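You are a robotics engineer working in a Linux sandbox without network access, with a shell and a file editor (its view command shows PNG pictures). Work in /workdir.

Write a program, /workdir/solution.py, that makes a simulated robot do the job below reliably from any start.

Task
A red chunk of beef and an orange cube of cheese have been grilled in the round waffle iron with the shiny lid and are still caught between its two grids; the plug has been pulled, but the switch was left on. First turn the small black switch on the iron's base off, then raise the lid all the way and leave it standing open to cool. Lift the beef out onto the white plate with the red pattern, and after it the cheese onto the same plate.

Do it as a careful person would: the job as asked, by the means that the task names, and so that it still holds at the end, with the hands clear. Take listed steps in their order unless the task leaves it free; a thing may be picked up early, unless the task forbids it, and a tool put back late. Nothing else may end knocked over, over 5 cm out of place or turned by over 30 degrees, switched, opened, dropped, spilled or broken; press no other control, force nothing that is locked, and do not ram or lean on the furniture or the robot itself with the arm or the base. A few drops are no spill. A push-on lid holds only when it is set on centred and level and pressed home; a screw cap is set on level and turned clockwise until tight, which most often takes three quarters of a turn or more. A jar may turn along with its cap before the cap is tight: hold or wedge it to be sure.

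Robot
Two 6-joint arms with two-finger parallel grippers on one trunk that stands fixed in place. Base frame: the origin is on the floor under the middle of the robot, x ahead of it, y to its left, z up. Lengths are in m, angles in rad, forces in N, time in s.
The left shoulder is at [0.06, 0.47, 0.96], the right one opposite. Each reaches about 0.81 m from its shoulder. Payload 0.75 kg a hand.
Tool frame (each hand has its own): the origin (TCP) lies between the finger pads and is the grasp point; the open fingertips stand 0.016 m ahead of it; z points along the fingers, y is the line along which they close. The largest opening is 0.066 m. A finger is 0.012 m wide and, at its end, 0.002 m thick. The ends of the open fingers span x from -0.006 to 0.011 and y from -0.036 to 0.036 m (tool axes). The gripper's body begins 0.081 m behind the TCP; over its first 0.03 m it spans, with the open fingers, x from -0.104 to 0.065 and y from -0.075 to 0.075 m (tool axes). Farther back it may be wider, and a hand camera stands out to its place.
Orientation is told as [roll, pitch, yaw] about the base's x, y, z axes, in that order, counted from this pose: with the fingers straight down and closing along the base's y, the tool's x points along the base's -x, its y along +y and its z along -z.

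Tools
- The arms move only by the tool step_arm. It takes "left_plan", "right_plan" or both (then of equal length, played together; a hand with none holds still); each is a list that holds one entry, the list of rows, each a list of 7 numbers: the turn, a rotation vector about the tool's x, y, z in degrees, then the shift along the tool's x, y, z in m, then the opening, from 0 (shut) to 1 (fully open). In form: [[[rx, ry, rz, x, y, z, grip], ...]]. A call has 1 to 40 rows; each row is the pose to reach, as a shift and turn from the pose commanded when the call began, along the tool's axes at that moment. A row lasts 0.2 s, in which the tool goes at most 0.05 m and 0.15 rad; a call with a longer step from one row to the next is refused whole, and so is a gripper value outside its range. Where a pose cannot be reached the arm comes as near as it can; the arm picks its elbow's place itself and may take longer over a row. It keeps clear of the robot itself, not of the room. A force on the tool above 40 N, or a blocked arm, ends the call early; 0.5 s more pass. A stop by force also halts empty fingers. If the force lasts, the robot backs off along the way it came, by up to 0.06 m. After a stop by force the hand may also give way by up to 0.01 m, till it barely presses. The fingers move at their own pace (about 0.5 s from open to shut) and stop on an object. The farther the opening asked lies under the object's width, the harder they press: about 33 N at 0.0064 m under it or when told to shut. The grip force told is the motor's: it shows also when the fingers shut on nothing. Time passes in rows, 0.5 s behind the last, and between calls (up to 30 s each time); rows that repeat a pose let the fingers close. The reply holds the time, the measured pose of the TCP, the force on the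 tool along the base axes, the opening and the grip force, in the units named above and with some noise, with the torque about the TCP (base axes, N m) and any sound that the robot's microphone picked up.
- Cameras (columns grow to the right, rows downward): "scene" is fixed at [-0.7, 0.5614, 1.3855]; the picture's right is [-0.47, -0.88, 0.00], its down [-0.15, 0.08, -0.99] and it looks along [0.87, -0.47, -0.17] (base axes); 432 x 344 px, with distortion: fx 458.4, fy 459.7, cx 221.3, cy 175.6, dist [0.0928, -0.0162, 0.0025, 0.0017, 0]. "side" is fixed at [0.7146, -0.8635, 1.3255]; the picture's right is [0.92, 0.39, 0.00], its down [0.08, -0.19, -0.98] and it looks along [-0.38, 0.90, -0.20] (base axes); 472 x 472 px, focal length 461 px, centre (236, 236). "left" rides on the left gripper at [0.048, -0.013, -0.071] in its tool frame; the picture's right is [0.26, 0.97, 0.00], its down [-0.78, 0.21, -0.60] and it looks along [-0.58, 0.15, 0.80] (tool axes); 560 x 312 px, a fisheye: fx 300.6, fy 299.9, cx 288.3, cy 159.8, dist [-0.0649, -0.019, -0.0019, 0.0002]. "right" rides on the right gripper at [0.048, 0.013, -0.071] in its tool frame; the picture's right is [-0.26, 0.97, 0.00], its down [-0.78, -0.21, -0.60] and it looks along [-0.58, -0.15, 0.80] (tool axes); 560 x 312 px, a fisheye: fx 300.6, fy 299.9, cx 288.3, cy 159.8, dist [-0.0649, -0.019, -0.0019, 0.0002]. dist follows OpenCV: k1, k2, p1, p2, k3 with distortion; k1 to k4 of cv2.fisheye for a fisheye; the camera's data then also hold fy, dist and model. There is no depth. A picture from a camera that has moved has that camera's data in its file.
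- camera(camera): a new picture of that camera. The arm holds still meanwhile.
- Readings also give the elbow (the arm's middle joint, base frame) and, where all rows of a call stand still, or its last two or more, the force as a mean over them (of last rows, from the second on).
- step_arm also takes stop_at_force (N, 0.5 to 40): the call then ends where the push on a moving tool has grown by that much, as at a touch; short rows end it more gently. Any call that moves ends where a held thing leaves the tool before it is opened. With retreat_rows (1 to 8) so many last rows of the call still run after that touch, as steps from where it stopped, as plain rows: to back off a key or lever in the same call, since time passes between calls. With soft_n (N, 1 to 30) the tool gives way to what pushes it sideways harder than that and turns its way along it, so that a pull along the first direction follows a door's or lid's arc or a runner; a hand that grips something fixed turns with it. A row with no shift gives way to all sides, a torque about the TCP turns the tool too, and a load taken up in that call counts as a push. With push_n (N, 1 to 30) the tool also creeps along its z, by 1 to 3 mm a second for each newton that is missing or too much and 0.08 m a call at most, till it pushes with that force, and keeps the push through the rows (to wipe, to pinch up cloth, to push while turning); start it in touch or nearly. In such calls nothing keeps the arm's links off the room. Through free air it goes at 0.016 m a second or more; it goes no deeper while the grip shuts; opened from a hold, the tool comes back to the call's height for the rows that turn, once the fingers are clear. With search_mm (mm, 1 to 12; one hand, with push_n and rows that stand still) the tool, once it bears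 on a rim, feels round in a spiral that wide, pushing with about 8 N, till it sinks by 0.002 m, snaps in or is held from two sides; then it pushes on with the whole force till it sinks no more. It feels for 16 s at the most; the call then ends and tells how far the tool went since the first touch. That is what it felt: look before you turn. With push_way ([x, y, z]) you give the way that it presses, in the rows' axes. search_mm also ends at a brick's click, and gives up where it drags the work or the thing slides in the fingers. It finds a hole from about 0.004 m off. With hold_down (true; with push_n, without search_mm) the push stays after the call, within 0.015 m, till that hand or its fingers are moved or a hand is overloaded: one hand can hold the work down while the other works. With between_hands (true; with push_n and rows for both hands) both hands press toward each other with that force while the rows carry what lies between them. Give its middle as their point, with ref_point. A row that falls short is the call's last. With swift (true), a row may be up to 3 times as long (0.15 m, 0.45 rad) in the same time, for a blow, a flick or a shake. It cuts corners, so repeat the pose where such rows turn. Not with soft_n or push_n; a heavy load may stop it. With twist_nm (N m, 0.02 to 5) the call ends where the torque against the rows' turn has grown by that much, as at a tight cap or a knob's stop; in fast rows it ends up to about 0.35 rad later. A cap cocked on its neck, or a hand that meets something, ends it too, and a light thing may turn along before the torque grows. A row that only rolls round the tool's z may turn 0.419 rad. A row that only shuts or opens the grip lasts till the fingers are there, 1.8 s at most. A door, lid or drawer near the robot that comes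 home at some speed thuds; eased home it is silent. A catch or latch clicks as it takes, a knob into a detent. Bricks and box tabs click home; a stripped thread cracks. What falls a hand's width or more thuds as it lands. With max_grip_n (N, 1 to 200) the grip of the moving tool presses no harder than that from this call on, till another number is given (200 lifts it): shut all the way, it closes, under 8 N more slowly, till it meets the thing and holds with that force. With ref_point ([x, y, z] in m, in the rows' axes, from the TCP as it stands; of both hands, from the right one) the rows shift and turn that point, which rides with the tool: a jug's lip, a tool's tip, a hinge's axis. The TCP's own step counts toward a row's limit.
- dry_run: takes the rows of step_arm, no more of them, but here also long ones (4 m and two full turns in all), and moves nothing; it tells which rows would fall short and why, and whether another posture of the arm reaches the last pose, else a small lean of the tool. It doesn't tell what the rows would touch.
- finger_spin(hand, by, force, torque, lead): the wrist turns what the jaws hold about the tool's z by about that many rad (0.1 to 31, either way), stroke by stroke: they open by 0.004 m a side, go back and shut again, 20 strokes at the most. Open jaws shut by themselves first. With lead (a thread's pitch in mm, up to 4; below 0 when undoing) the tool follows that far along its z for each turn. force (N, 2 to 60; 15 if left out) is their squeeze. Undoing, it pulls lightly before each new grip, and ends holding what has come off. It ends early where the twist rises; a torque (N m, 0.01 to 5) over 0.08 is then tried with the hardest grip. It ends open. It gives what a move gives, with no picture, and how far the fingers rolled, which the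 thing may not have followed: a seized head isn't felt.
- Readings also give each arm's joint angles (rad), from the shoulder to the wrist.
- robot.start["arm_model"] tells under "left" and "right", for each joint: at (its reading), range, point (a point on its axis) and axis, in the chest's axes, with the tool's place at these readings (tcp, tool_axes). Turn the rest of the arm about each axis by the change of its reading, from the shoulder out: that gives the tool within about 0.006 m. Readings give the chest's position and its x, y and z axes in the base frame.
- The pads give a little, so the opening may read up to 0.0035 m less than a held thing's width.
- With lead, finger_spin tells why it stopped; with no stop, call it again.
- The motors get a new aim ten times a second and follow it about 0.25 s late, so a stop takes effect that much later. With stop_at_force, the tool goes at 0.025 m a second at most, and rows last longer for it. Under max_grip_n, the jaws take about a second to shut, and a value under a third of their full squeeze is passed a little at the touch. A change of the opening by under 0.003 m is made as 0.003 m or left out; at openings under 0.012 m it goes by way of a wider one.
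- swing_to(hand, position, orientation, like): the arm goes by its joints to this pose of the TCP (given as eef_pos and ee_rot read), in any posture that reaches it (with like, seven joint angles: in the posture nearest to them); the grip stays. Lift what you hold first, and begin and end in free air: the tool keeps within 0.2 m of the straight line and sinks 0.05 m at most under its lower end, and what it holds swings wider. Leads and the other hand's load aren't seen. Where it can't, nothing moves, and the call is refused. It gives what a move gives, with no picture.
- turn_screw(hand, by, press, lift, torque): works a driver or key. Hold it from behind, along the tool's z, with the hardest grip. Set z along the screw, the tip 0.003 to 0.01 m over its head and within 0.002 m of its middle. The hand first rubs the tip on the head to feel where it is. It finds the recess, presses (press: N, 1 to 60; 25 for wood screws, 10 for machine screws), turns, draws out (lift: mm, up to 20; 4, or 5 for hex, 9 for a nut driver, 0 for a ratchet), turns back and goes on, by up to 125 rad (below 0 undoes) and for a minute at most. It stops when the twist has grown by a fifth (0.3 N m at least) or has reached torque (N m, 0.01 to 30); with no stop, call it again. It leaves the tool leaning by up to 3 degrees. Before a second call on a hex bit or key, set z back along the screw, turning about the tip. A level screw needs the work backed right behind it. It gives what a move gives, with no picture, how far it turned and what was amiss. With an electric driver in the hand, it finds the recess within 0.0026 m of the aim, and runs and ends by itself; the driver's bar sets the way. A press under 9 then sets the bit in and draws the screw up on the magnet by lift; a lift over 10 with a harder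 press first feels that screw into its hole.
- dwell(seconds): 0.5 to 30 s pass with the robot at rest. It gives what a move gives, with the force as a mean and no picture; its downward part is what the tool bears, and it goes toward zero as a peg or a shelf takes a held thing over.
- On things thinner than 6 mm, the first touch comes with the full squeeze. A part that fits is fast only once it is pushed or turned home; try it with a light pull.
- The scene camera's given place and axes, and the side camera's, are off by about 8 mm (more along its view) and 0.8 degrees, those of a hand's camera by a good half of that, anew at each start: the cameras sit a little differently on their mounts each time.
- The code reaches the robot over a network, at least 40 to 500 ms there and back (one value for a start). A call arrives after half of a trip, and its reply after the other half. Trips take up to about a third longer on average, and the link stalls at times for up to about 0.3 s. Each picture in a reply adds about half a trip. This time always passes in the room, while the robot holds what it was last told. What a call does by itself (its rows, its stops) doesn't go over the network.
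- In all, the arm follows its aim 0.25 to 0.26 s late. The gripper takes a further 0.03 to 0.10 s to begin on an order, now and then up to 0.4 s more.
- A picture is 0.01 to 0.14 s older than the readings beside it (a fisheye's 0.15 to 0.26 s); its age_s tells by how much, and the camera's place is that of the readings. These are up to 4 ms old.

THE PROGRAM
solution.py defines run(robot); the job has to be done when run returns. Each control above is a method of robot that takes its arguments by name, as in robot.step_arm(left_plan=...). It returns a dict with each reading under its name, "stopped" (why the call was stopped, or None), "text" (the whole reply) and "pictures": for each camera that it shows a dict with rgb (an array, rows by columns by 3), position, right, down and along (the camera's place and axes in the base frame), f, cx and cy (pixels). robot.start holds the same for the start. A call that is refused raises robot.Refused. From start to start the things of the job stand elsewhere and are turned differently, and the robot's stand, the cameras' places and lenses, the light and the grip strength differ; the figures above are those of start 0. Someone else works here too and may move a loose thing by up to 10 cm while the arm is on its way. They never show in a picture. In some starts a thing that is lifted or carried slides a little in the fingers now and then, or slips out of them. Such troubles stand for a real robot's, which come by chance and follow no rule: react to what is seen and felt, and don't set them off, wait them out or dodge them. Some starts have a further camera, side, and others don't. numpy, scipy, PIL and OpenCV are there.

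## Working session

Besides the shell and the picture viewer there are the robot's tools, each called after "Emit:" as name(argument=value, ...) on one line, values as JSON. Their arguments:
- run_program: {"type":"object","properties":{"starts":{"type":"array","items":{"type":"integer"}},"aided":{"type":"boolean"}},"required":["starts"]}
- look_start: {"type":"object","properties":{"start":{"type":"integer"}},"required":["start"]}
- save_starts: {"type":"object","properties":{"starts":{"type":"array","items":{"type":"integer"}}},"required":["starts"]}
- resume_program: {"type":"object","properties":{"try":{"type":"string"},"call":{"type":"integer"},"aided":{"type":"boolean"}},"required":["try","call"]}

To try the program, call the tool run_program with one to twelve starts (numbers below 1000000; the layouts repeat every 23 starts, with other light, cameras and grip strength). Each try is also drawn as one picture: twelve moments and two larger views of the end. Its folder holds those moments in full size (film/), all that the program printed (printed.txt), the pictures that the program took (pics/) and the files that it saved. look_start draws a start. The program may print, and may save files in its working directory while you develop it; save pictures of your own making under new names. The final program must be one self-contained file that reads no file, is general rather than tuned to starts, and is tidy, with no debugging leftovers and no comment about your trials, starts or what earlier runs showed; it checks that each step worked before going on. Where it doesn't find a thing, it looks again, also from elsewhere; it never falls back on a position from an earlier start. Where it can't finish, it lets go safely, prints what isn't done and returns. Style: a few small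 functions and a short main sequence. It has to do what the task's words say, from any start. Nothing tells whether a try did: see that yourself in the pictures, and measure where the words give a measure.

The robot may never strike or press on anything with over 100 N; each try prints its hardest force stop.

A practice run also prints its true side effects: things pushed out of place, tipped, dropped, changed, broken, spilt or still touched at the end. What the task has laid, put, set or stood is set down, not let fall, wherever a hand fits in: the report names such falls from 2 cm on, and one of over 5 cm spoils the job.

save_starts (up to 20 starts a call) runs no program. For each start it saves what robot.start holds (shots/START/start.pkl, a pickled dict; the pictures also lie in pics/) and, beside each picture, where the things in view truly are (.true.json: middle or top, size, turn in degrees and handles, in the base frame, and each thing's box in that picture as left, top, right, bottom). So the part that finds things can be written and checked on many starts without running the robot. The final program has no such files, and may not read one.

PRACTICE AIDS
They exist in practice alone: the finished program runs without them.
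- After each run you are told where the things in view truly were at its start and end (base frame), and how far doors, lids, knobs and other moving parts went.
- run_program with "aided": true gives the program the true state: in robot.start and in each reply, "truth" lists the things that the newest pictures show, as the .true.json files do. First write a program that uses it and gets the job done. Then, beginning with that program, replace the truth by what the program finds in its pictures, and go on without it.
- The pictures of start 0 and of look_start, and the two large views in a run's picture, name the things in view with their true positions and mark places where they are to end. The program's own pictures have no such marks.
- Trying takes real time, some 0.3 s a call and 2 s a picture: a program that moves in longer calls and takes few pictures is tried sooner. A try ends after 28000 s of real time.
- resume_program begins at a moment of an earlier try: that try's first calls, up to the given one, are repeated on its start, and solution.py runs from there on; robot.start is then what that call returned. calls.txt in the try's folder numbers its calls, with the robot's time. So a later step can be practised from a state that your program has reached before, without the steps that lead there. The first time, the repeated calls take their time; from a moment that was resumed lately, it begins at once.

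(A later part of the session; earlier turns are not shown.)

```bash
cd /workdir; sed -n 520,1050p dev/sol.py
```

```text
        scene.assume(name, guess, spread)
        return best_shift(scene, view, thing)[0]
    scene.assume(name, max(guesses, key=score), spread)


def locate(scene, view, thing):
    """Update the thing from this view; if it is not where it is expected, search around there."""
    if view is None:
        return False
    if scene.cov[scene.slots[thing][0], scene.slots[thing][0]] < .03 ** 2 and fit(scene, view, thing):
        return True
    before, steps = (scene.mean.copy(), scene.cov.copy()), np.linspace(-.16, .16, 9)
    scan(scene, view, thing, thing, [scene[thing] + [x, y, 0] for x, y in product(steps, steps)], 0)
    place, results = scene[thing], []
    for heading in (0, -20, 20, -40, 40) if thing == "iron" else (0,):
        scene.assume(thing, place + Z * heading, [.03, .03, 8 * (thing == "iron")])
        results.append(fitted(scene, view, thing))
    scene.mean, scene.cov = before
    return fit(scene, view, thing, max(results, key=lambda result: result[0]))


def borders(mask):
    return [line[:, 0] for line in cv2.findContours(mask, cv2.RETR_EXTERNAL, cv2.CHAIN_APPROX_SIMPLE)[0]]


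def blobs(view, food):
    """The outlines of the patches that have this food's colour, without small things that cling to them."""
    red, green, blue = cv2.GaussianBlur(view.picture["rgb"].astype(np.float32), (0, 0), 1).transpose(2, 0, 1)
    if food == "beef":
        mask = red - green - np.abs(green - blue) > .2 * (red + 25)
    else:
        mask = np.min([(red - blue) / .53, (green - blue) / .2, (red - green) / .08], axis=0) > red + 25
    mask = cv2.medianBlur(np.uint8(mask), 3)
    for line in borders(cv2.morphologyEx(mask, cv2.MORPH_CLOSE, np.ones((5, 5)))):
        radius = int(.14 * np.sqrt(cv2.contourArea(line)))
        if radius >= 2:
            disc = cv2.getStructuringElement(cv2.MORPH_ELLIPSE, (2 * radius + 1,) * 2)
            yield from borders(cv2.morphologyEx(cv2.fillPoly(0 * mask, [line], 1), cv2.MORPH_OPEN, disc))


def overhang(view, camera, corners, blob):
    """By how many millimetres a rounded box reaches beyond a blob, in each direction of the picture."""
    corners = camera.to_local(corners)
    pixel = np.linalg.norm(corners.mean(0)) / view.picture["f"]
    return 1000 * (((view.project(corners) @ COMPASS).max(0) - (blob @ COMPASS).max(0)) * pixel + EDGE_ROUNDING)


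def fit_piece(view, camera, blob, size, centre, heading):
    """The cost and the pose of an upright box of this size that fills the blob."""
    corners = box(size - 2 * EDGE_ROUNDING)

    def pose(values):
        return Pose(np.r_[values[:2], centre[2]], turn(Z * values[2]))

    def misses(values):
        gaps = overhang(view, camera, pose(values).to_base(corners), blob)
        return gaps - np.clip(gaps.mean(), -1, 4.5)
    result = least_squares(misses, np.r_[centre[:2], heading], loss="soft_l1", x_scale=[1, 1, 3000], max_nfev=20)
    return result.cost, Piece(pose(result.x), size)


def spot_food(scene, view, food, near):
    """Look for the food near a point, lying on any of its faces; note where it is."""
    if view is None:
        return False
    camera, fits = view.camera(scene), []
    for blob, level in product(blobs(view, food), scene["counter"] + [PAN_FLOOR, PLATE_WELL / 2]):
        along = camera.axes @ view.ray(blob.mean(0))
        centre = camera.place + along * (level + .015 - camera.place[2]) / min(along[2], -.01)
        area = cv2.contourArea(blob) * (np.linalg.norm(centre - camera.place) / view.picture["f"]) ** 2
        ground = scene.height(centre, but=food)[0]
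        if np.linalg.norm((centre - near)[:2]) > .14 or abs(ground - level) > .03 or not .0006 < area < .0035:
            continue
        ground = min(ground, level + .01 * (level < scene["counter"] + PAN_FLOOR))
        for face, heading in product(range(3), (0, 45, 90, 135)):
            size = np.roll(FOOD_SIZES[food], face)
            cost, piece = fit_piece(view, camera, blob, size, np.r_[centre[:2], ground + size[2] / 2], heading)
            fits.append((cost + 3 * (face > 0), piece))
    cost, piece = min(fits, key=lambda entry: entry[0], default=(np.inf, None))
    #D print("   spot", food, "cost %.1f" % cost, piece and (piece.pose.place.round(4), round(heading_of(piece.pose.axes[:, 0])), piece.size))
    if cost < 35:
        scene.pieces[food], scene.last_seen[food] = piece, piece.pose.place
    return cost < 35


def piece_in_view(scene, view, food, corners):
    """For a piece expected at these corners: its overhang by shift, and how much each direction points upward."""
    camera, middle = view.camera(scene), corners.mean(0)
    core = corners + (middle - corners) * 1.73 * EDGE_ROUNDING / np.linalg.norm(corners[0] - middle)
    centre = tuple(view.project(camera.to_local(core)).mean(0))
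    depth, blob = max(((cv2.pointPolygonTest(line, centre, True), line) for line in blobs(view, food)),
                      key=lambda entry: entry[0], default=(-np.inf, None))
    if depth < -10:
        raise Trouble(f"the {food} is not where it is expected")
    up = Z @ camera.axes[:, :2]
    return lambda shift: overhang(view, camera, core + shift, blob), up @ COMPASS / np.linalg.norm(up)


def offset_seen(scene, view, food):
    """How far the piece lies from its estimate, across the line of sight; its lower edge may be hidden."""
    pose, size = scene.pieces[food]
    gaps, upward = piece_in_view(scene, view, food, pose.to_base(box(size)))
    across = view.camera(scene).axes[:, :2]

    def misses(shift):
        upper = gaps(across @ shift)[upward > -.3]
        return upper - np.clip(upper.mean(), -1, 4.5)
    result = least_squares(misses, [0, 0], loss="soft_l1", x_scale=.001)
    #D print("   offset", food, "cost %.1f" % result.cost, (1000 * result.x).round(1), (1000 * across @ result.x).round(1))
    return across @ result.x * (result.cost < 20)


def slide_in_fingers(scene, view, food, corners):
    """How much lower than at its grasp the held piece hangs, judged by its lower edge."""
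    gaps, upward = piece_in_view(scene, view, food, view.tool(scene).to_base(corners))
    return min(np.arange(-.002, .02, .0005), key=lambda slide: abs(gaps(-Z * slide)[upward < -.7].min()))


# ---------------------------------------------------------------- searching

def sweep(arms, targets, distance=.3):
    """Views of these points, one after the other, by one arm at a time."""
    for elevation, arm in product((55, 40), arms):
        others = [other for other in arms if other is not arm]
        if not others[0].holding:
            others[0].park()
            for target in targets(arm):
                far = max(distance, np.linalg.norm(target - arm.shoulder) - .3)
                view = arm.look_at(target, .2 if arm.holding else far, elevation, arm.heading_to(target))
                if view:
                    yield view, target


def around(point):
    return lambda arm: [point + [x, y, 0] for x, y in product((0, -.08, .08), repeat=2)]


def find_iron(scene, arms):
    """Search the counter for the iron, and put the arm that is nearer to it first."""
    def counter(xs, ys):
        return lambda arm: [np.array([x, y * arm.outward, scene["counter"][0] + .06]) for x, y in product(xs, ys)]
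    likely, other = counter([.47], [.22]), counter([.45, .62], [0, .42])
    for view, target in chain(sweep(arms, likely, .42), sweep(arms, other, .42)):
        scene.assume("iron", [*target[:2], 0], .1)
        if locate(scene, view, "iron"):
            arms.sort(key=lambda arm: np.linalg.norm(arm.shoulder[:2] - scene["iron"][:2]))
            if calibrate(scene, arms):
                return
    raise Trouble("the iron is not to be found")


def calibrate(scene, arms):
    """Learn the first arm's errors by looking at the iron from three sides."""
    arm, good_views = arms[0], 0
    arms[1].park()
    for aside, extra in (25, .04), (-25, 0), (0, -.03):
        middle = scene.pose("iron").to_base(np.array([-.02, 0, .06]))
        distance = max(.3, np.linalg.norm(middle - arm.shoulder) - .42) + extra
        view = arm.look_at(middle, distance, 45, arm.heading_to(middle) + aside * arm.outward)
        good_views += locate(scene, view, "iron")
    arm.calibrated = good_views >= 2
    return arm.calibrated


def find(scene, arms, thing):
    """Look for a thing where it was last, then around there and from elsewhere."""
    for view, target in sweep(arms, around(scene.pose(thing).place + Z * .02)):
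        if locate(scene, view, thing):
            return
    raise Trouble(f"the {thing} is not to be found")


def find_plate(scene, arms):
    """Search the counter on both sides of the iron for the plate."""
    def counter(arm):
        return [scene.pose("iron").to_base(np.array([0, y, .02])) for y in (-.3, .3, -.45, .45, -.6, .6)]
    for view, target in sweep(arms, counter):
        scene.assume("plate", [*target[:2], 0], [.1, .1, 0])
        if locate(scene, view, "plate"):
            return find(scene, arms, "plate")
    raise Trouble("the plate is not to be found")


def find_food(scene, arms, food):
    """Look for the food where it was last, in the pan and on the plate, then around the first place."""
    pan = scene.pose("iron").place + Z * PAN_FLOOR
    last = scene.last_seen.get(food, pan)
    for view, target in sweep(arms, lambda arm: [last, pan, scene.pose("plate").place] + around(last)(arm)[1:]):
        for thing in scene.things_at(target):
            locate(scene, view, thing)
        if spot_food(scene, view, food, target):
            return scene.pieces[food]
    raise Trouble(f"the {food} is not to be found")


# ---------------------------------------------------------------- the switch and the lid

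def front_heading(scene, arm, point):
    """A heading for work at the iron's front that keeps the wrist bent."""
    aside = (arm.heading_to(point) - scene["iron"][2]) * arm.outward
    return scene["iron"][2] + arm.outward * max(aside + 22, -30)


def watch_front(scene, arms, arm):
    """Take a fresh look at the iron's front, with the hand turned as for the work there."""
    for distance in .22, .26, .3:
        front = scene.pose("iron").to_base(np.array([-.085, 0, .05]))
        view = arm.look_at(front, distance, 28, scene["iron"][2] - 38 * arm.outward, roll=90 * arm.outward)
        if locate(scene, view, "iron"):
            return view
        find(scene, arms, "iron")
    raise Trouble("the iron's front is not to be seen")


def switch_is_off(scene, arms, arm):
    scene.assume("lever", scene["lever"], 20)
    view = watch_front(scene, arms, arm)
    scan(scene, view, "iron", "lever", [[angle] for angle in range(LEVER_OFF, 1 - LEVER_OFF, 5)], 8)
    return fit(scene, view, "iron") and scene["lever"][0] < LEVER_OFF + 7


def push_down(arm, goal):
    """Press toward a pose, harder step by step; tells whether the hand has come down to it."""
    for extra in np.arange(0, .021, .005):
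        arm.move(goal.shifted(-Z * extra), step=.006, touching=True)
        if arm.pose.place[2] < goal.place[2] + .003:
            return True
    return False


def press_switch(scene, arm, attempt):
    """Press the lever down with the shut fingertips: farther out if it is stiff, farther in if they have slipped off."""
    iron = scene.pose("iron")
    axes = aim(front_heading(scene, arm, iron.place), 35, 90 * arm.outward)

    def tip_at(out, up):
        return pose_with(TIP, iron.to_base(LEVER_PIVOT + [-out, 0, up]), axes)
    if not arm.reaches(tip_at(.075, .034), tip_at(.015, -.025)):
        raise Trouble("the switch is out of reach")
    arm.move(tip_at(.075, .034))
    arm.set_opening(0)
    try:
        for out in np.array([.017, .0195, .022]) - .0015 * attempt:
            arm.settle(tip_at(out, .024))
            if push_down(arm, tip_at(out, -.004 - .001 * attempt)):
                break
    finally:
        scene.loosen("iron", [.001, .001, .5])
        arm.move(tip_at(.02, .024), tip_at(.075, .034))
        arm.set_opening(FULL_OPENING)


def lid_is_open(scene, arms, arm):
    for distance, side in (.38, 40), (.42, 25), (.34, 50):
        middle = scene.pose("iron").to_base(np.array([.04, 0, .15]))
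        view = arm.look_at(middle, distance, 25, scene["iron"][2] - side * arm.outward)
        if view:
            scan(scene, view, "iron", "lid", [[angle] for angle in range(4, LID_OPEN + 1, 3)], 3)
        if locate(scene, view, "iron"):
            return scene["lid"][0] > LID_OPEN - 3
    raise Trouble("the lid is not to be seen")


def handle_pose(scene, arm, angle):
    """The pose in which the fingers pinch the handle from above and below, with the lid at this angle."""
    iron = scene.pose("iron")
    handle = iron.to_base(hinged(HANDLE[-1], angle))
    along = aim(front_heading(scene, arm, handle), 10 - angle / 7)[:, 2]
    closing = np.cross(along, iron.axes[:, 1]) * arm.outward
    closing /= np.linalg.norm(closing)
    return pose_with(PINCH * [1, 0, 0], handle, np.c_[np.cross(closing, along), closing, along])


def raise_lid(scene, arms, arm, attempt):
    """Take the handle wherever it stands and lead it along its arc to the stop."""
    if scene["lid"][0] < 45:
        watch_front(scene, arms, arm)
    arc = [handle_pose(scene, arm, angle) for angle in np.linspace(scene["lid"][0], LID_OPEN + .7 + .5 * attempt, 24)]
    if not arm.reaches(arc[0].backed(.07), *arc):
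        raise Trouble("the lid's handle is out of reach")
    arm.swing(arm.readings_for(arc[0].backed(.07)))
    arm.set_opening(.046)
    try:
        arm.settle(arc[0].backed(.03))
        arm.settle(arc[0])
        arm.set_opening(0, force=12)
        if arm.opening < .005:
            raise Trouble("the fingers have missed the handle")
        scene.assume("lid", [LID_OPEN], 3)
        arm.move(*arc[1:], touching=True)
    finally:
        scene.loosen("iron", [.002, .002, 1])
        free = arm.pose.shifted(Z * .003)
        arm.set_opening(.036)
        arm.move(free.backed(.03).shifted(Z * .003), step=.006)
        arm.move(free.backed(.13).shifted(Z * .01))
        arm.set_opening(FULL_OPENING)


# ---------------------------------------------------------------- the food

Carry = namedtuple("Carry", "cost arm grasp corners")


def lifted(pose):
    return pose.backed(.035).shifted(Z * .04)


def withdrawn(pose):
    return lifted(pose).backed(.05)


def can_work(scene, arm, food, pose, opening):
    """Whether the arm can go to this pose and back without touching anything but this food."""
    way = pose, pose.backed(.03), pose.backed(.065), lifted(pose), withdrawn(pose)
    parts = (np.vstack(both_fingers(FINGER_EDGES, opening)), .0005), (HAND_BODY, .005)
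    placed = ((step.to_base(points), room) for step, (points, room) in product(way, parts))
    return arm.reaches(*way) and all((points[:, 2] > scene.height(points, food) + room).all() for points, room in placed)


def width_of(corners):
    return np.ptp(corners[:, 1])


def grasps(scene, arm, food, piece):
    """The ways in which this arm can take the piece by two opposite sides."""
    for quarter, dip in product((0, 90, 180, 270), (55, 46, 65, 75, 40)):
        for rise in 0, .004:
            pose = pose_with(PINCH, piece.pose.place + Z * rise, aim(heading_of(piece.pose.axes[:, 0]) + quarter, dip))
            corners = pose.to_local(piece.pose.to_base(box(piece.size)))
            if can_work(scene, arm, food, pose, width_of(corners) + .014):
                yield Carry(abs(dip - 55) / 15 + rise / .004 + arm.strain(pose), arm, pose, corners)
                break


def landing(scene, food, carry, spots):
    """The cost and the pose for setting the held piece down on the best of these (cost, place, heading)."""
    dip, best = np.degrees(np.arcsin(-carry.grasp.axes[2, 2])), (np.inf, None)
    options = [(cost + (tilt / 9) ** 2, place, heading, tilt)
               for (cost, place, heading), tilt in product(spots, (0, -5, 5, -10, 10, -15))]
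    for cost, place, heading, tilt in sorted(options, key=lambda option: option[0]):
        if cost >= best[0]:
            break
        pose = pose_with(carry.corners.mean(0), place, aim(heading, dip + tilt))
        corners = pose.to_base(carry.corners)
        ground = scene.height(corners, food)
        pose = pose.shifted(Z * ((ground - corners[:, 2]).max() + .002))
        cost += carry.arm.strain(pose)
        level = np.ptp(ground) < .008 and ground.max() < place[2] + .012
        if level and cost < best[0] and can_work(scene, carry.arm, food, pose, width_of(carry.corners) + .01):
            best = cost, pose
    return best


def plate_spots(scene, arm, food):
    """Places in the plate's well; the beef leaves room for the cheese."""
    middle = scene.pose("plate").place + Z * PLATE_WELL
    heading = arm.heading_to(middle)
    if food == "beef":
        offsets = zip((0, 1, 2, 3), [(.021, 0), (0, -.027), (-.014, -.027), (-.026, -.027)])
    else:
        steps = np.arange(-.042, .043, .007)
        offsets = [(np.hypot(x, y) / .01, (x, y)) for x, y in product(steps, steps) if np.hypot(x, y) < .045]
    return [(cost + abs(aside) / 15, middle + turn(Z * heading) @ [x, y * arm.outward, 0], heading + aside)
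            for (cost, (x, y)), aside in product(offsets, (0, 20 * arm.outward))]


def best_carry(scene, arms, food, piece, spots):
    """The easiest way for one of the arms to bring the piece to one of its spots, or None."""
    options = [carry._replace(cost=carry.cost + landing(scene, food, carry, spots[arm])[0] + 2 * rank)
               for rank, arm in enumerate(arms) for carry in grasps(scene, arm, food, piece)]
    return min((carry for carry in options if carry.cost < np.inf), key=lambda carry: carry.cost, default=None)


def passing_spots(scene, taker, food, piece):
    """Places where the other arm can take the piece over: its side of the pan, or else the counter."""
    iron, plate = scene.pose("iron").place, scene.pose("plate").place
    towards = -aim(taker.heading_to(iron), 0)[:, 2]
    places = [(0, iron + towards * offset + Z * PAN_FLOOR) for offset in (.03, .04, .048)]
    places += [(20, (iron + (plate - iron) * part) * [0, 1, 1] + X * (iron[0] - .08)) for part in (.5, .6, .7)]
    spots = []
    for (cost, place), aside in product(places, (0, 15, -15)):
        heading = taker.heading_to(place) + aside
        passed = [Piece(Pose(place + Z * piece.size[2] / 2, turn(Z * (heading + quarter))), piece.size) for quarter in (0, 90)]
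        cost += max(min((carry.cost for carry in grasps(scene, taker, food, each)), default=np.inf) for each in passed)
        spots += [(cost, place, heading + quarter) for quarter in (0, 90, -90) if cost < np.inf]
    return spots


def plan_carry(scene, arms, food):
    """A carry with its spots by arm: to the plate, or else to where the other arm can take over."""
    piece = scene.pieces[food]
    choices = [(arms, lambda arm: plate_spots(scene, arm, food))]
    choices += [([giver], lambda arm, taker=taker: passing_spots(scene, taker, food, piece))
                for giver, taker in (arms, arms[::-1])]
    for able, spots in choices:
        carry = best_carry(scene, able, food, piece, {arm: spots(arm) for arm in able})
        if carry:
            return carry, spots
    raise Trouble(f"no arm can bring the {food} to the plate")


def pick_up(scene, food, carry):
    """Look at the piece from just before it and take it gently; returns the carry as it was made."""
    arm, middle = carry.arm, carry.corners.mean(0)
    arm.swing(arm.readings_for(withdrawn(carry.grasp)))
    arm.move(carry.grasp.backed(.065))
    offset = offset_seen(scene, arm.look(), food)
    if np.linalg.norm(offset) > .018:
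        raise Trouble(f"the {food} has been moved")
    grasp = carry.grasp.shifted(np.clip(offset, [-1, -1, -.002], [1, 1, .005]))
    arm.set_opening(width_of(carry.corners) + .016)
    arm.settle(grasp.backed(.03))
    arm.settle(grasp, step=.008)
    corners = carry.corners + (arm.pose.to_local(grasp.to_base(middle)) - middle) * [1, 0, 1]
    arm.set_opening(0, force=5)
    if not arm.holding:
        raise Trouble(f"the fingers have missed the {food}")
    del scene.pieces[food]
    return carry._replace(grasp=arm.pose, corners=corners)


def set_down(scene, arms, food, carry, spots):
    """Carry the piece over its spot, check from there that the spot has not moved, and lower the piece onto it."""
    arm = carry.arm
    arm.move(lifted(arm.pose), step=.008)
    for _ in range(4):
        pose = landing(scene, food, carry, spots(arm))[1]
        if pose is None:
            break
        arm.swing(arm.readings_for(lifted(pose)))
        view = arm.look()
        if all(has_stayed(scene, arms, view, thing) for thing in scene.things_at(pose.place)):
            slide = slide_in_fingers(scene, view, food, carry.corners)
            #D print("   slide", round(slide * 1000, 1))
            hanging = carry._replace(corners=carry.corners - slide * arm.pose.axes[2])
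            return lower(arm, landing(scene, food, hanging, spots(arm))[1] or pose.shifted(Z * slide))
    raise Trouble(f"there is no place for the {food} within reach")


def has_stayed(scene, arms, view, thing):
    """Whether the view shows the thing where it was; if not, it is found again."""
    before = scene[thing]
    if not locate(scene, view, thing):
        find(scene, arms, thing)
        return False
    return np.linalg.norm((scene[thing] - before)[:2]) < .02


def lower(arm, pose):
    arm.settle(pose.backed(.008).shifted(Z * .009))
    arm.move(pose, step=.004, touching=True)


def let_go(arm):
    pose = arm.pose
    arm.set_opening(arm.opening + .011 if arm.holding else .05)
    arm.move(pose.backed(.02).shifted(Z * .01), withdrawn(pose), step=.008)
    arm.set_opening(FULL_OPENING)


def carry_once(scene, arms, food):
    """One carry of the piece; if it goes wrong while the piece is held, the piece is put back."""
    carry, spots = plan_carry(scene, arms, food)
    arm = carry.arm
    if arm is not arms[0]:
        arms.reverse()
        if not arm.calibrated:
            calibrate(scene, arms)
        find_food(scene, arms, food)
        carry, spots = plan_carry(scene, arms, food)
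        if carry.arm is not arm:
            return
    arms[1].park()
    try:
        carry = pick_up(scene, food, carry)
        set_down(scene, arms, food, carry, spots)
    except Trouble:
        if arm.holding:
            arm.move(lifted(arm.pose))
            arm.swing(arm.readings_for(lifted(carry.grasp)))
            lower(arm, carry.grasp)
        raise
    finally:
        if arm.grip < 1:
            scene.last_seen[food] = arm.pose.place
            let_go(arm)


def is_served(scene, arms, food):
    return np.linalg.norm(find_food(scene, arms, food).pose.place[:2] - scene["plate"][:2]) < .055


# ---------------------------------------------------------------- the job

def achieve(is_done, act, attempts):
    """Act until a fresh look shows that it is done."""
    for attempt in range(attempts + 1):
        try:
            if is_done():
                return
            if attempt < attempts:
                act(attempt)
        except Trouble as trouble:
            print("Trying again:", trouble)
    raise Trouble(f"it has not worked in {attempts} attempts")


def run(robot):
    scene = Scene(counter=robot.start["chest position"][2] - .06)
    arms = [Arm(robot, side, scene) for side in ("left", "right")]
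    to_do = ["switch the iron off", "open the lid", "serve the beef", "serve the cheese"]
    try:
        find_iron(scene, arms)
        arm = arms[0]
        achieve(lambda: switch_is_off(scene, arms, arm), lambda attempt: press_switch(scene, arm, attempt), 4)
        to_do.pop(0)
        achieve(lambda: scene["lid"][0] > 45 and lid_is_open(scene, arms, arm), lambda attempt: raise_lid(scene, arms, arm, attempt), 4)
        to_do.pop(0)
        find_plate(scene, arms)
        for food in FOOD_SIZES:
            achieve(lambda: is_served(scene, arms, food), lambda _: carry_once(scene, arms, food), 7)
            to_do.pop(0)
    except (Trouble, robot.Refused) as trouble:
        print(f"Stopped: {trouble}. Not done: {', '.join(to_do)}.")
    for arm in arms:
        with suppress(Trouble, robot.Refused):
            arm.park()
```

```bash
cd /workdir; cat dev/rp.py dev/v2.py dev/v3.py dev/common.py
```

```text
"""helpers to replay views of new-style logs"""
import sys,time,pickle,numpy as np
from common import montage,crop,layout
np.set_printoptions(linewidth=200,suppress=True)
SHOWN=[]
def show(view,pixels,ok):
    im=view.picture['rgb'].copy()
    for u,o in zip(pixels,ok): cv2.circle(im,tuple(int(x+.5) for x in u),1,(0,255,0) if o else (255,0,0),-1)
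    SHOWN.append(im[::-1,::-1].copy())
exec(open('/workdir/dev/sol.py').read().replace('#D ',''))
class Log:
    def __init__(s,run):
        s.start,s.L=pickle.load(open(f'/workdir/runs/{run}/log.pkl','rb')); s.scene=Scene(.9); s.arms={d:Arm(s,d,s.scene) for d in('left','right')}
        s.looks=[i+1 for i,r in enumerate(s.L) if r['call']=='camera']; s.iron,s.plate=layout(int(run.split('start')[1])%23)
    def camera(s,camera): return s.r
    def view(s,i):
        s.r=r=s.L[i-1]; a=s.arms[r['side']]; a.joints,a.opening,a.grip=r['q'],r['w'],r['grip']; return a.look()
    def truth(s,i):
        T={}
        for r in [s.start]+s.L[:i]: T.update({t['name']:t for t in r.get('truth') or []})
        return T
"""python v2.py RUN:idx ... -> m1.png (pictures with blobs)"""
import pickle,sys,numpy as np,cv2
from common import *
from sol import blobs
ims=[];lab=[];C={}
for a in sys.argv[1:]:
    run,i=a.split(':'); C[run]=C.get(run) or pickle.load(open(f'../runs/{run}/log.pkl','rb'))[1]; r=C[run][int(i)-1]; p=r['pictures'][r['side']]; im=p['rgb'].copy()
    class V: picture=p
    for f,c in (('beef',(0,255,0)),('cheese',(0,0,255))): cv2.drawContours(im,[b[:,None] for b in blobs(V,f)],-1,c,1)
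    ims.append(im[::-1,::-1].copy()); lab.append(a)
montage(ims,2,'m1.png',labels=lab)
"""python v3.py RUN k k k -> m2.png: k-th fit overlays whose look number is given"""
import sys,re,cv2,numpy as np,glob
run=sys.argv[1]; want=[int(x) for x in sys.argv[2:]]; n=[];cur=0
for l in open(f'../runs/{run}/debug.txt'):
    if l.startswith(' look #'): cur=int(l[7:])
    if l.startswith('   fit') : n.append((cur,l.split()[1]))
T=[]
for k in range(len(glob.glob(f'../runs/{run}/fits*.jpg'))):
    m=cv2.imread(f'../runs/{run}/fits{k}.jpg'); T+=[m[r*312:(r+1)*312,c*560:(c+1)*560] for r in range(m.shape[0]//312) for c in range(4)]
ims=[T[max(i for i,(c,t) in enumerate(n) if c==w)] for w in want]; ims+=[0*ims[0]]*(len(ims)%2)
cv2.imwrite('m2.png',np.vstack([np.hstack(ims[i:i+2]) for i in range(0,len(ims),2)]))
import json,glob,os,pickle,numpy as np,cv2
def truth(s):
    T={}
    for f in glob.glob(f'/workdir/shots/{s}/pics/*.true.json'):
        for t in json.load(open(f))['things']: T[t['name']]=t
    return T
def start(s): return pickle.load(open(f'/workdir/shots/{s}/start.pkl','rb'))
def montage(ims,cols,path,size=None,labels=None):
    if size: ims=[cv2.resize(i,size,interpolation=cv2.INTER_CUBIC) for i in ims]
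    h=max(i.shape[0] for i in ims); w=max(i.shape[1] for i in ims)
    rows=(len(ims)+cols-1)//cols
    M=np.zeros((rows*h,cols*w,3),np.uint8)
    for k,i in enumerate(ims):
        r,c=divmod(k,cols); M[r*h:r*h+i.shape[0],c*w:c*w+i.shape[1]]=i
        if labels: cv2.putText(M,str(labels[k]),(c*w+3,r*h+14),0,0.5,(255,0,255),1)
    cv2.imwrite(path,M[...,::-1])
def project(p,P):
    P=np.atleast_2d(np.array(P,float))-p['position']
    R=np.array([p['right'],p['down'],p['along']]); c=P@R.T
    f=p['f']; fy=p.get('fy',f); d=p.get('dist')
    if p.get('model')=='fisheye':
        r=np.hypot(c[:,0],c[:,1]); th=np.arctan2(r,c[:,2]); td=th*(1+d[0]*th**2+d[1]*th**4+d[2]*th**6+d[3]*th**8)
        x=c[:,0]/np.maximum(r,1e-9)*td; y=c[:,1]/np.maximum(r,1e-9)*td
    else:
        x=c[:,0]/c[:,2]; y=c[:,1]/c[:,2]
        if d is not None:
            r2=x*x+y*y; k=1+d[0]*r2+d[1]*r2**2+d[4]*r2**3
            x,y=x*k+2*d[2]*x*y+d[3]*(r2+2*x*x), y*k+d[2]*(r2+2*y*y)+2*d[3]*x*y
    return np.c_[f*x+p['cx'],fy*y+p['cy']]
def crop(im,uv,r,k):
    M=np.float32([[k,0,-k*(uv[0]-r)],[0,k,-k*(uv[1]-r)]])
    return cv2.warpAffine(im,M,(int(2*r*k),int(2*r*k)),flags=cv2.INTER_CUBIC)
def layout(s):
    T=truth(s)
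    for n,d in (('waffle iron',0),('waffle iron lid',.005),('waffle iron switch',.116)):
        if n in T: return np.array([T[n]['centre'][0]+d,T[n]['centre'][1]]), np.array(T['cake plate']['centre'][:2]) if 'cake plate' in T else None
    return None,None
```

Emit:
run_program(starts=[27,41,58,60,54,56,65,68], aided=true)

```text
start 27: the program ran to its end; ended at 119 s after 59 calls; force stops 4, the hardest at 40 N; side effects: waffle lid was not taken as far as it goes; picture: runs/012_start27/film.png
truly, at the start (base frame, m): waffle iron lid middle [0.547, 0.28, 0.996], turned to 5.4 degrees (shut 0.0, open 100.0); cake plate middle [0.604, -0.049, 0.912], turned -77.0 degrees; waffle iron middle [0.552, 0.28, 0.936], turned -90.0 degrees; kitchen scale middle [0.55, -0.28, 0.909], turned -90.0 degrees; waffle iron plug middle [0.68, 0.45, 0.921], turned 90.0 degrees
truly, at the end (base frame, m): waffle iron switch middle [0.437, 0.278, 0.927], turned to 30.5 degrees (shut 0.0, open 50.0); waffle iron lid middle [0.548, 0.279, 0.995], turned to 5.3 degrees (shut 0.0, open 100.0); beef chunk middle [0.552, 0.247, 0.965], turned 90.0 degrees; cake plate middle [0.604, -0.049, 0.912], turned -77.0 degrees; cheese cube middle [0.551, 0.311, 0.964], turned 90.0 degrees; waffle iron middle [0.554, 0.279, 0.936], turned -90.0 degrees; kitchen scale middle [0.55, -0.28, 0.909], turned -90.0 degrees; waffle iron plug middle [0.68, 0.45, 0.921], turned 90.0 degrees
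truly, parts that move: waffle iron lid turns from 0 (shut) to 100 (open) degrees: 5.4 at the start, 4.8 to 5.4 on the way, 5.3 at the end; waffle iron switch turns from 0 (shut) to 50 (open) degrees: 50 at the start, 30.5 to 50 on the way, 30.5 at the end; kitchen scale tare button slides from 0 (shut) to 2 (open) mm: -0 at the start, -0 to -0 on the way, -0 at the end; baking left drawer slides from 0 (shut) to 345 (open) mm: 0 at the start, 0 to 0 on the way, 0 at the end
Trying again: stopped in row 7 (left hand): the force on the tool passed its limit a
Trying again: stopped in row 7 (left hand): the force on the tool passed its limit a
Trying again: stopped in row 6 (left hand): the force on the tool passed its limit a
Trying again: stopped in row 7 (left hand): the force on the tool passed its limit a
Stopped: it has not worked in 4 attempts. Not done: switch the iron of
calls 59 real 317 clock [119.2]

start 41: the program ran to its end; ended at 185 s after 82 calls; force stops 0; side effects: none; picture: runs/012_start41/film.png
truly, at the start (base frame, m): waffle iron switch middle [0.286, -0.12, 0.93], turned to 50.0 degrees (shut 0.0, open 50.0); waffle iron lid middle [0.397, -0.12, 0.996], turned to 5.4 degrees (shut 0.0, open 100.0); beef chunk middle [0.401, -0.153, 0.965], turned 90.0 degrees; cake plate middle [0.367, -0.39, 0.912], turned -82.0 degrees; kitchen scale middle [0.4, -0.68, 0.909], turned -90.0 degrees; kitchen scale tare button middle [0.314, -0.735, 0.919], slid to -0.0 (shut 0.0, open 0.002); rolling pin middle [0.61, -0.45, 0.928], turned 92.0 degrees; baking right drawer middle [0.448, -0.529, 0.772], slid to 0.0 (shut 0.0, open 0.345); paprika tin middle [0.657, -0.488, 1.391], turned -76.0 degrees; waffle iron middle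 [0.402, -0.12, 0.936], turned -90.0 degrees; allspice tin middle [0.659, -0.413, 1.391], turned -81.0 degrees; mustard tin middle [0.658, -0.562, 1.391], turned -88.0 degrees; nutmeg tin middle [0.656, -0.338, 1.391], turned -98.0 degrees
truly, at the end (base frame, m): waffle iron switch middle [0.287, -0.121, 0.92], turned to -0.0 degrees (shut 0.0, open 50.0); waffle iron lid middle [0.529, -0.12, 1.081], turned to 100.0 degrees (shut 0.0, open 100.0); beef chunk middle [0.386, -0.383, 0.92], turned 101.0 degrees; cake plate middle [0.367, -0.39, 0.912], turned -82.0 degrees; cheese cube middle [0.347, -0.396, 0.919], turned 103.0 degrees; kitchen scale middle [0.4, -0.68, 0.909], turned -90.0 degrees; kitchen scale tare button middle [0.314, -0.735, 0.919], slid to -0.0 (shut 0.0, open 0.002); rolling pin middle [0.61, -0.45, 0.928], turned 92.0 degrees; baking right drawer middle [0.448, -0.529, 0.772], slid to 0.0 (shut 0.0, open 0.345); paprika tin middle [0.657, -0.488, 1.391], turned -76.0 degrees; allspice tin middle [0.659, -0.413, 1.391], turned -81.0 degrees; waffle iron middle [0.403, -0.121, 0.936], turned -90.0 degrees; mustard tin middle [0.658, -0.562, 1.391], turned -88.0 degrees; nutmeg tin middle [0.656, -0.338, 1.391], turned -98.0 degrees
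truly, parts that move: waffle iron switch turns from 0 (shut) to 50 (open) degrees: 50 at the start, -0 to 50 on the way, -0 at the end; waffle iron lid turns from 0 (shut) to 100 (open) degrees: 5.4 at the start, 4.8 to 100 on the way, 100 at the end; kitchen scale tare button slides from 0 (shut) to 2 (open) mm: -0 at the start, -0 to -0 on the way, -0 at the end; baking right drawer slides from 0 (shut) to 345 (open) mm: 0 at the start, 0 to 0 on the way, 0 at the end; baking left drawer slides from 0 (shut) to 345 (open) mm: 0 at the start, 0 to 0 on the way, 0 at the end
calls 82 real 500 clock [184.9]

start 58: the program ran to its end; ended at 319 s after 131 calls; force stops 2, the hardest at 40 N; side effects: none; picture: runs/012_start58/film.png
truly, at the start (base frame, m): waffle iron switch middle [0.386, 0.18, 0.93], turned to 50.0 degrees (shut 0.0, open 50.0); waffle iron lid middle [0.497, 0.18, 0.996], turned to 5.4 degrees (shut 0.0, open 100.0); beef chunk middle [0.501, 0.147, 0.965], turned 90.0 degrees; cake plate middle [0.544, -0.169, 0.912], turned -172.0 degrees; kitchen scale tare button middle [0.414, -0.435, 0.919], slid to -0.0 (shut 0.0, open 0.002); kitchen scale middle [0.5, -0.38, 0.909], turned -90.0 degrees; waffle iron plug middle [0.63, 0.35, 0.921], turned 90.0 degrees; waffle iron middle [0.502, 0.18, 0.936], turned -90.0 degrees
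truly, at the end (base frame, m): waffle iron switch middle [0.39, 0.194, 0.92], turned to -0.0 degrees (shut 0.0, open 50.0); waffle iron lid middle [0.632, 0.178, 1.081], turned to 100.0 degrees (shut 0.0, open 100.0); beef chunk middle [0.571, -0.159, 0.92], turned 30.0 degrees; cake plate middle [0.544, -0.169, 0.912], turned -172.0 degrees; cheese cube middle [0.531, -0.145, 0.919], turned 132.0 degrees; kitchen scale tare button middle [0.414, -0.435, 0.919], slid to -0.0 (shut 0.0, open 0.002); kitchen scale middle [0.5, -0.38, 0.909], turned -90.0 degrees; waffle iron plug middle [0.63, 0.35, 0.921], turned 90.0 degrees; waffle iron middle [0.506, 0.186, 0.936], turned -94.0 degrees
truly, parts that move: waffle iron switch turns from 0 (shut) to 50 (open) degrees: 50 at the start, -0 to 50 on the way, -0 at the end; waffle iron lid turns from 0 (shut) to 100 (open) degrees: 5.4 at the start, 4.9 to 100 on the way, 100 at the end; kitchen scale tare button slides from 0 (shut) to 2 (open) mm: -0 at the start, -0 to -0 on the way, -0 at the end; baking left drawer slides from 0 (shut) to 345 (open) mm: 0 at the start, 0 to 0 on the way, 0 at the end; baking right drawer slides from 0 (shut) to 345 (open) mm: 0 at the start, 0 to 0 on the way, 0 at the end; sifter crank turns from 0 (shut) to 360 (open) degrees: 0 at the start, 0 to 0 on the way, 0 at the end
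Trying again: there is no place for the beef within reach
calls 131 real 902 clock [319.4]

start 60: the program ran to its end; ended at 407 s after 167 calls; force stops 0; side effects: none; picture: runs/012_start60/film.png
truly, at the start (base frame, m): waffle iron switch middle [0.386, 0.08, 0.93], turned to 50.0 degrees (shut 0.0, open 50.0); waffle iron lid middle [0.497, 0.08, 0.996], turned to 5.4 degrees (shut 0.0, open 100.0); cake plate middle [0.532, -0.233, 0.912], turned 135.0 degrees; kitchen scale tare button middle [0.414, -0.535, 0.919], slid to -0.0 (shut 0.0, open 0.002); kitchen scale middle [0.5, -0.48, 0.909], turned -90.0 degrees
truly, at the end (base frame, m): waffle iron switch middle [0.39, 0.09, 0.92], turned to -0.0 degrees (shut 0.0, open 50.0); waffle iron lid middle [0.632, 0.077, 1.081], turned to 100.0 degrees (shut 0.0, open 100.0); beef chunk middle [0.549, -0.226, 0.92], turned 117.0 degrees; cake plate middle [0.532, -0.233, 0.912], turned 135.0 degrees; cheese cube middle [0.513, -0.245, 0.919], turned 116.0 degrees; kitchen scale tare button middle [0.414, -0.535, 0.919], slid to -0.0 (shut 0.0, open 0.002); kitchen scale middle [0.5, -0.48, 0.909], turned -90.0 degrees
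truly, parts that move: waffle iron switch turns from 0 (shut) to 50 (open) degrees: 50 at the start, -0 to 50 on the way, -0 at the end; waffle iron lid turns from 0 (shut) to 100 (open) degrees: 5.4 at the start, 4.7 to 100 on the way, 100 at the end; kitchen scale tare button slides from 0 (shut) to 2 (open) mm: -0 at the start, -0 to -0 on the way, -0 at the end; baking left drawer slides from 0 (shut) to 345 (open) mm: 0 at the start, 0 to 0 on the way, 0 at the end; sifter crank turns from 0 (shut) to 360 (open) degrees: 0 at the start, 0 to 0 on the way, 0 at the end; baking right drawer slides from 0 (shut) to 345 (open) mm: 0 at the start, 0 to 0 on the way, 0 at the end
calls 167 real 1206 clock [407.3]

start 54: the program ran to its end; ended at 191 s after 83 calls; force stops 0; side effects: none; picture: runs/012_start54/film.png
truly, at the start (base frame, m): waffle iron switch middle [0.386, 0.18, 0.93], turned to 50.0 degrees (shut 0.0, open 50.0); waffle iron lid middle [0.497, 0.18, 0.996], turned to 5.4 degrees (shut 0.0, open 100.0); cake plate middle [0.416, -0.179, 0.912], turned 84.0 degrees; kitchen scale tare button middle [0.414, -0.435, 0.919], slid to -0.0 (shut 0.0, open 0.002); kitchen scale middle [0.5, -0.38, 0.909], turned -90.0 degrees; waffle iron plug middle [0.63, 0.35, 0.921], turned 90.0 degrees; waffle iron middle [0.502, 0.18, 0.936], turned -90.0 degrees
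truly, at the end (base frame, m): waffle iron switch middle [0.39, 0.189, 0.92], turned to -0.0 degrees (shut 0.0, open 50.0); waffle iron lid middle [0.632, 0.177, 1.081], turned to 100.0 degrees (shut 0.0, open 100.0); beef chunk middle [0.393, -0.193, 0.92], turned 120.0 degrees; cake plate middle [0.416, -0.179, 0.912], turned 84.0 degrees; cheese cube middle [0.441, -0.161, 0.919], turned 118.0 degrees; kitchen scale tare button middle [0.414, -0.435, 0.919], slid to -0.0 (shut 0.0, open 0.002); kitchen scale middle [0.5, -0.38, 0.909], turned -90.0 degrees; waffle iron plug middle [0.63, 0.35, 0.921], turned 90.0 degrees; waffle iron middle [0.506, 0.184, 0.936], turned -93.0 degrees
truly, parts that move: waffle iron switch turns from 0 (shut) to 50 (open) degrees: 50 at the start, -0 to 50 on the way, -0 at the end; waffle iron lid turns from 0 (shut) to 100 (open) degrees: 5.4 at the start, 4.7 to 100 on the way, 100 at the end; kitchen scale tare button slides from 0 (shut) to 2 (open) mm: -0 at the start, -0 to -0 on the way, -0 at the end; baking left drawer slides from 0 (shut) to 345 (open) mm: 0 at the start, 0 to 0 on the way, 0 at the end; baking right drawer slides from 0 (shut) to 345 (open) mm: 0 at the start, 0 to 0 on the way, 0 at the end; sifter crank turns from 0 (shut) to 360 (open) degrees: 0 at the start, 0 to 0 on the way, 0 at the end
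calls 83 real 499 clock [191.0]

start 56: the program ran to its end; ended at 182 s after 84 calls; force stops 0; side effects: none; picture: runs/012_start56/film.png
truly, at the start (base frame, m): waffle iron switch middle [0.436, 0.23, 0.93], turned to 50.0 degrees (shut 0.0, open 50.0); waffle iron lid middle [0.547, 0.23, 0.996], turned to 5.4 degrees (shut 0.0, open 100.0); cake plate middle [0.533, -0.093, 0.912], turned 1.0 degrees; kitchen scale tare button middle [0.464, -0.385, 0.919], slid to -0.0 (shut 0.0, open 0.002); kitchen scale middle [0.55, -0.33, 0.909], turned -90.0 degrees; waffle iron middle [0.552, 0.23, 0.936], turned -90.0 degrees; waffle iron plug middle [0.68, 0.4, 0.921], turned 90.0 degrees
truly, at the end (base frame, m): waffle iron switch middle [0.438, 0.24, 0.92], turned to -0.0 degrees (shut 0.0, open 50.0); waffle iron lid middle [0.68, 0.229, 1.081], turned to 100.0 degrees (shut 0.0, open 100.0); beef chunk middle [0.513, -0.111, 0.92], turned 134.0 degrees; cake plate middle [0.533, -0.093, 0.912], turned 1.0 degrees; cheese cube middle [0.542, -0.073, 0.919], turned 134.0 degrees; kitchen scale tare button middle [0.464, -0.385, 0.919], slid to -0.0 (shut 0.0, open 0.002); kitchen scale middle [0.55, -0.33, 0.909], turned -90.0 degrees; waffle iron middle [0.554, 0.234, 0.936], turned -93.0 degrees
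truly, parts that move: waffle iron switch turns from 0 (shut) to 50 (open) degrees: 50 at the start, -0 to 50 on the way, -0 at the end; waffle iron lid turns from 0 (shut) to 100 (open) degrees: 5.4 at the start, 4.7 to 100 on the way, 100 at the end; kitchen scale tare button slides from 0 (shut) to 2 (open) mm: -0 at the start, -0 to -0 on the way, -0 at the end; baking left drawer slides from 0 (shut) to 345 (open) mm: 0 at the start, 0 to 0 on the way, 0 at the end; baking right drawer slides from 0 (shut) to 345 (open) mm: 0 at the start, 0 to 0 on the way, 0 at the end; sifter crank turns from 0 (shut) to 360 (open) degrees: 0 at the start, 0 to 0 on the way, 0 at the end
calls 84 real 492 clock [182.1]

start 65: the program ran to its end; ended at 262 s after 100 calls; force stops 2, the hardest at 40 N; side effects: none; picture: runs/012_start65/film.png
truly, at the start (base frame, m): waffle iron switch middle [0.336, 0.13, 0.93], turned to 50.0 degrees (shut 0.0, open 50.0); waffle iron lid middle [0.447, 0.13, 0.996], turned to 5.4 degrees (shut 0.0, open 100.0); beef chunk middle [0.451, 0.097, 0.965], turned 90.0 degrees; cake plate middle [0.427, -0.201, 0.912], turned 158.0 degrees; cheese cube middle [0.45, 0.162, 0.964], turned 90.0 degrees; kitchen scale tare button middle [0.364, -0.485, 0.919], slid to -0.0 (shut 0.0, open 0.002); kitchen scale middle [0.45, -0.43, 0.909], turned -90.0 degrees; waffle iron plug middle [0.58, 0.3, 0.921], turned 90.0 degrees; waffle iron middle [0.452, 0.13, 0.936], turned -90.0 degrees
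truly, at the end (base frame, m): waffle iron switch middle [0.338, 0.134, 0.921], turned to 1.0 degrees (shut 0.0, open 50.0); waffle iron lid middle [0.581, 0.129, 1.081], turned to 100.0 degrees (shut 0.0, open 100.0); beef chunk middle [0.397, -0.201, 0.92], turned 119.0 degrees; cake plate middle [0.427, -0.201, 0.912], turned 158.0 degrees; cheese cube middle [0.44, -0.165, 0.924], turned 119.0 degrees; kitchen scale tare button middle [0.364, -0.485, 0.919], slid to -0.0 (shut 0.0, open 0.002); kitchen scale middle [0.45, -0.43, 0.909], turned -90.0 degrees; waffle iron plug middle [0.58, 0.3, 0.921], turned 90.0 degrees; waffle iron middle [0.454, 0.132, 0.936], turned -91.0 degrees
truly, parts that move: waffle iron switch turns from 0 (shut) to 50 (open) degrees: 50 at the start, 1 to 50 on the way, 1 at the end; waffle iron lid turns from 0 (shut) to 100 (open) degrees: 5.4 at the start, 4.7 to 100 on the way, 100 at the end; kitchen scale tare button slides from 0 (shut) to 2 (open) mm: -0 at the start, -0 to -0 on the way, -0 at the end; baking left drawer slides from 0 (shut) to 345 (open) mm: 0 at the start, 0 to 0 on the way, 0 at the end; baking right drawer slides from 0 (shut) to 345 (open) mm: 0 at the start, 0 to 0 on the way, 0 at the end; sifter crank turns from 0 (shut) to 360 (open) degrees: 0 at the start, 0 to 0 on the way, 0 at the end
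calls 100 real 713 clock [261.5]

start 68: the program ran to its end; ended at 187 s after 81 calls; force stops 0; side effects: none; picture: runs/012_start68/film.png
truly, at the start (base frame, m): waffle iron switch middle [0.386, 0.18, 0.93], turned to 50.0 degrees (shut 0.0, open 50.0); waffle iron lid middle [0.497, 0.18, 0.996], turned to 5.4 degrees (shut 0.0, open 100.0); beef chunk middle [0.501, 0.147, 0.965], turned 90.0 degrees; cake plate middle [0.462, -0.148, 0.912], turned -38.0 degrees; cheese cube middle [0.5, 0.212, 0.964], turned 90.0 degrees; kitchen scale tare button middle [0.414, -0.435, 0.919], slid to -0.0 (shut 0.0, open 0.002); kitchen scale middle [0.5, -0.38, 0.909], turned -90.0 degrees; waffle iron plug middle [0.63, 0.35, 0.921], turned 90.0 degrees; waffle iron middle [0.502, 0.18, 0.936], turned -90.0 degrees
truly, at the end (base frame, m): waffle iron switch middle [0.39, 0.194, 0.92], turned to -0.0 degrees (shut 0.0, open 50.0); waffle iron lid middle [0.632, 0.177, 1.081], turned to 100.0 degrees (shut 0.0, open 100.0); beef chunk middle [0.438, -0.165, 0.92], turned 115.0 degrees; cake plate middle [0.462, -0.148, 0.912], turned -38.0 degrees; cheese cube middle [0.48, -0.13, 0.919], turned 123.0 degrees; kitchen scale tare button middle [0.414, -0.435, 0.919], slid to -0.0 (shut 0.0, open 0.002); kitchen scale middle [0.5, -0.38, 0.909], turned -90.0 degrees; waffle iron plug middle [0.63, 0.35, 0.921], turned 90.0 degrees; waffle iron middle [0.506, 0.186, 0.936], turned -94.0 degrees
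truly, parts that move: waffle iron switch turns from 0 (shut) to 50 (open) degrees: 50 at the start, -0 to 50 on the way, -0 at the end; waffle iron lid turns from 0 (shut) to 100 (open) degrees: 5.4 at the start, 4.9 to 100 on the way, 100 at the end; kitchen scale tare button slides from 0 (shut) to 2 (open) mm: -0 at the start, -0 to -0 on the way, -0 at the end; baking left drawer slides from 0 (shut) to 345 (open) mm: 0 at the start, 0 to 0 on the way, 0 at the end; baking right drawer slides from 0 (shut) to 345 (open) mm: 0 at the start, 0 to 0 on the way, 0 at the end; sifter crank turns from 0 (shut) to 360 (open) degrees: 0 at the start, 0 to 0 on the way, 0 at the end
calls 81 real 529 clock [186.7]
```

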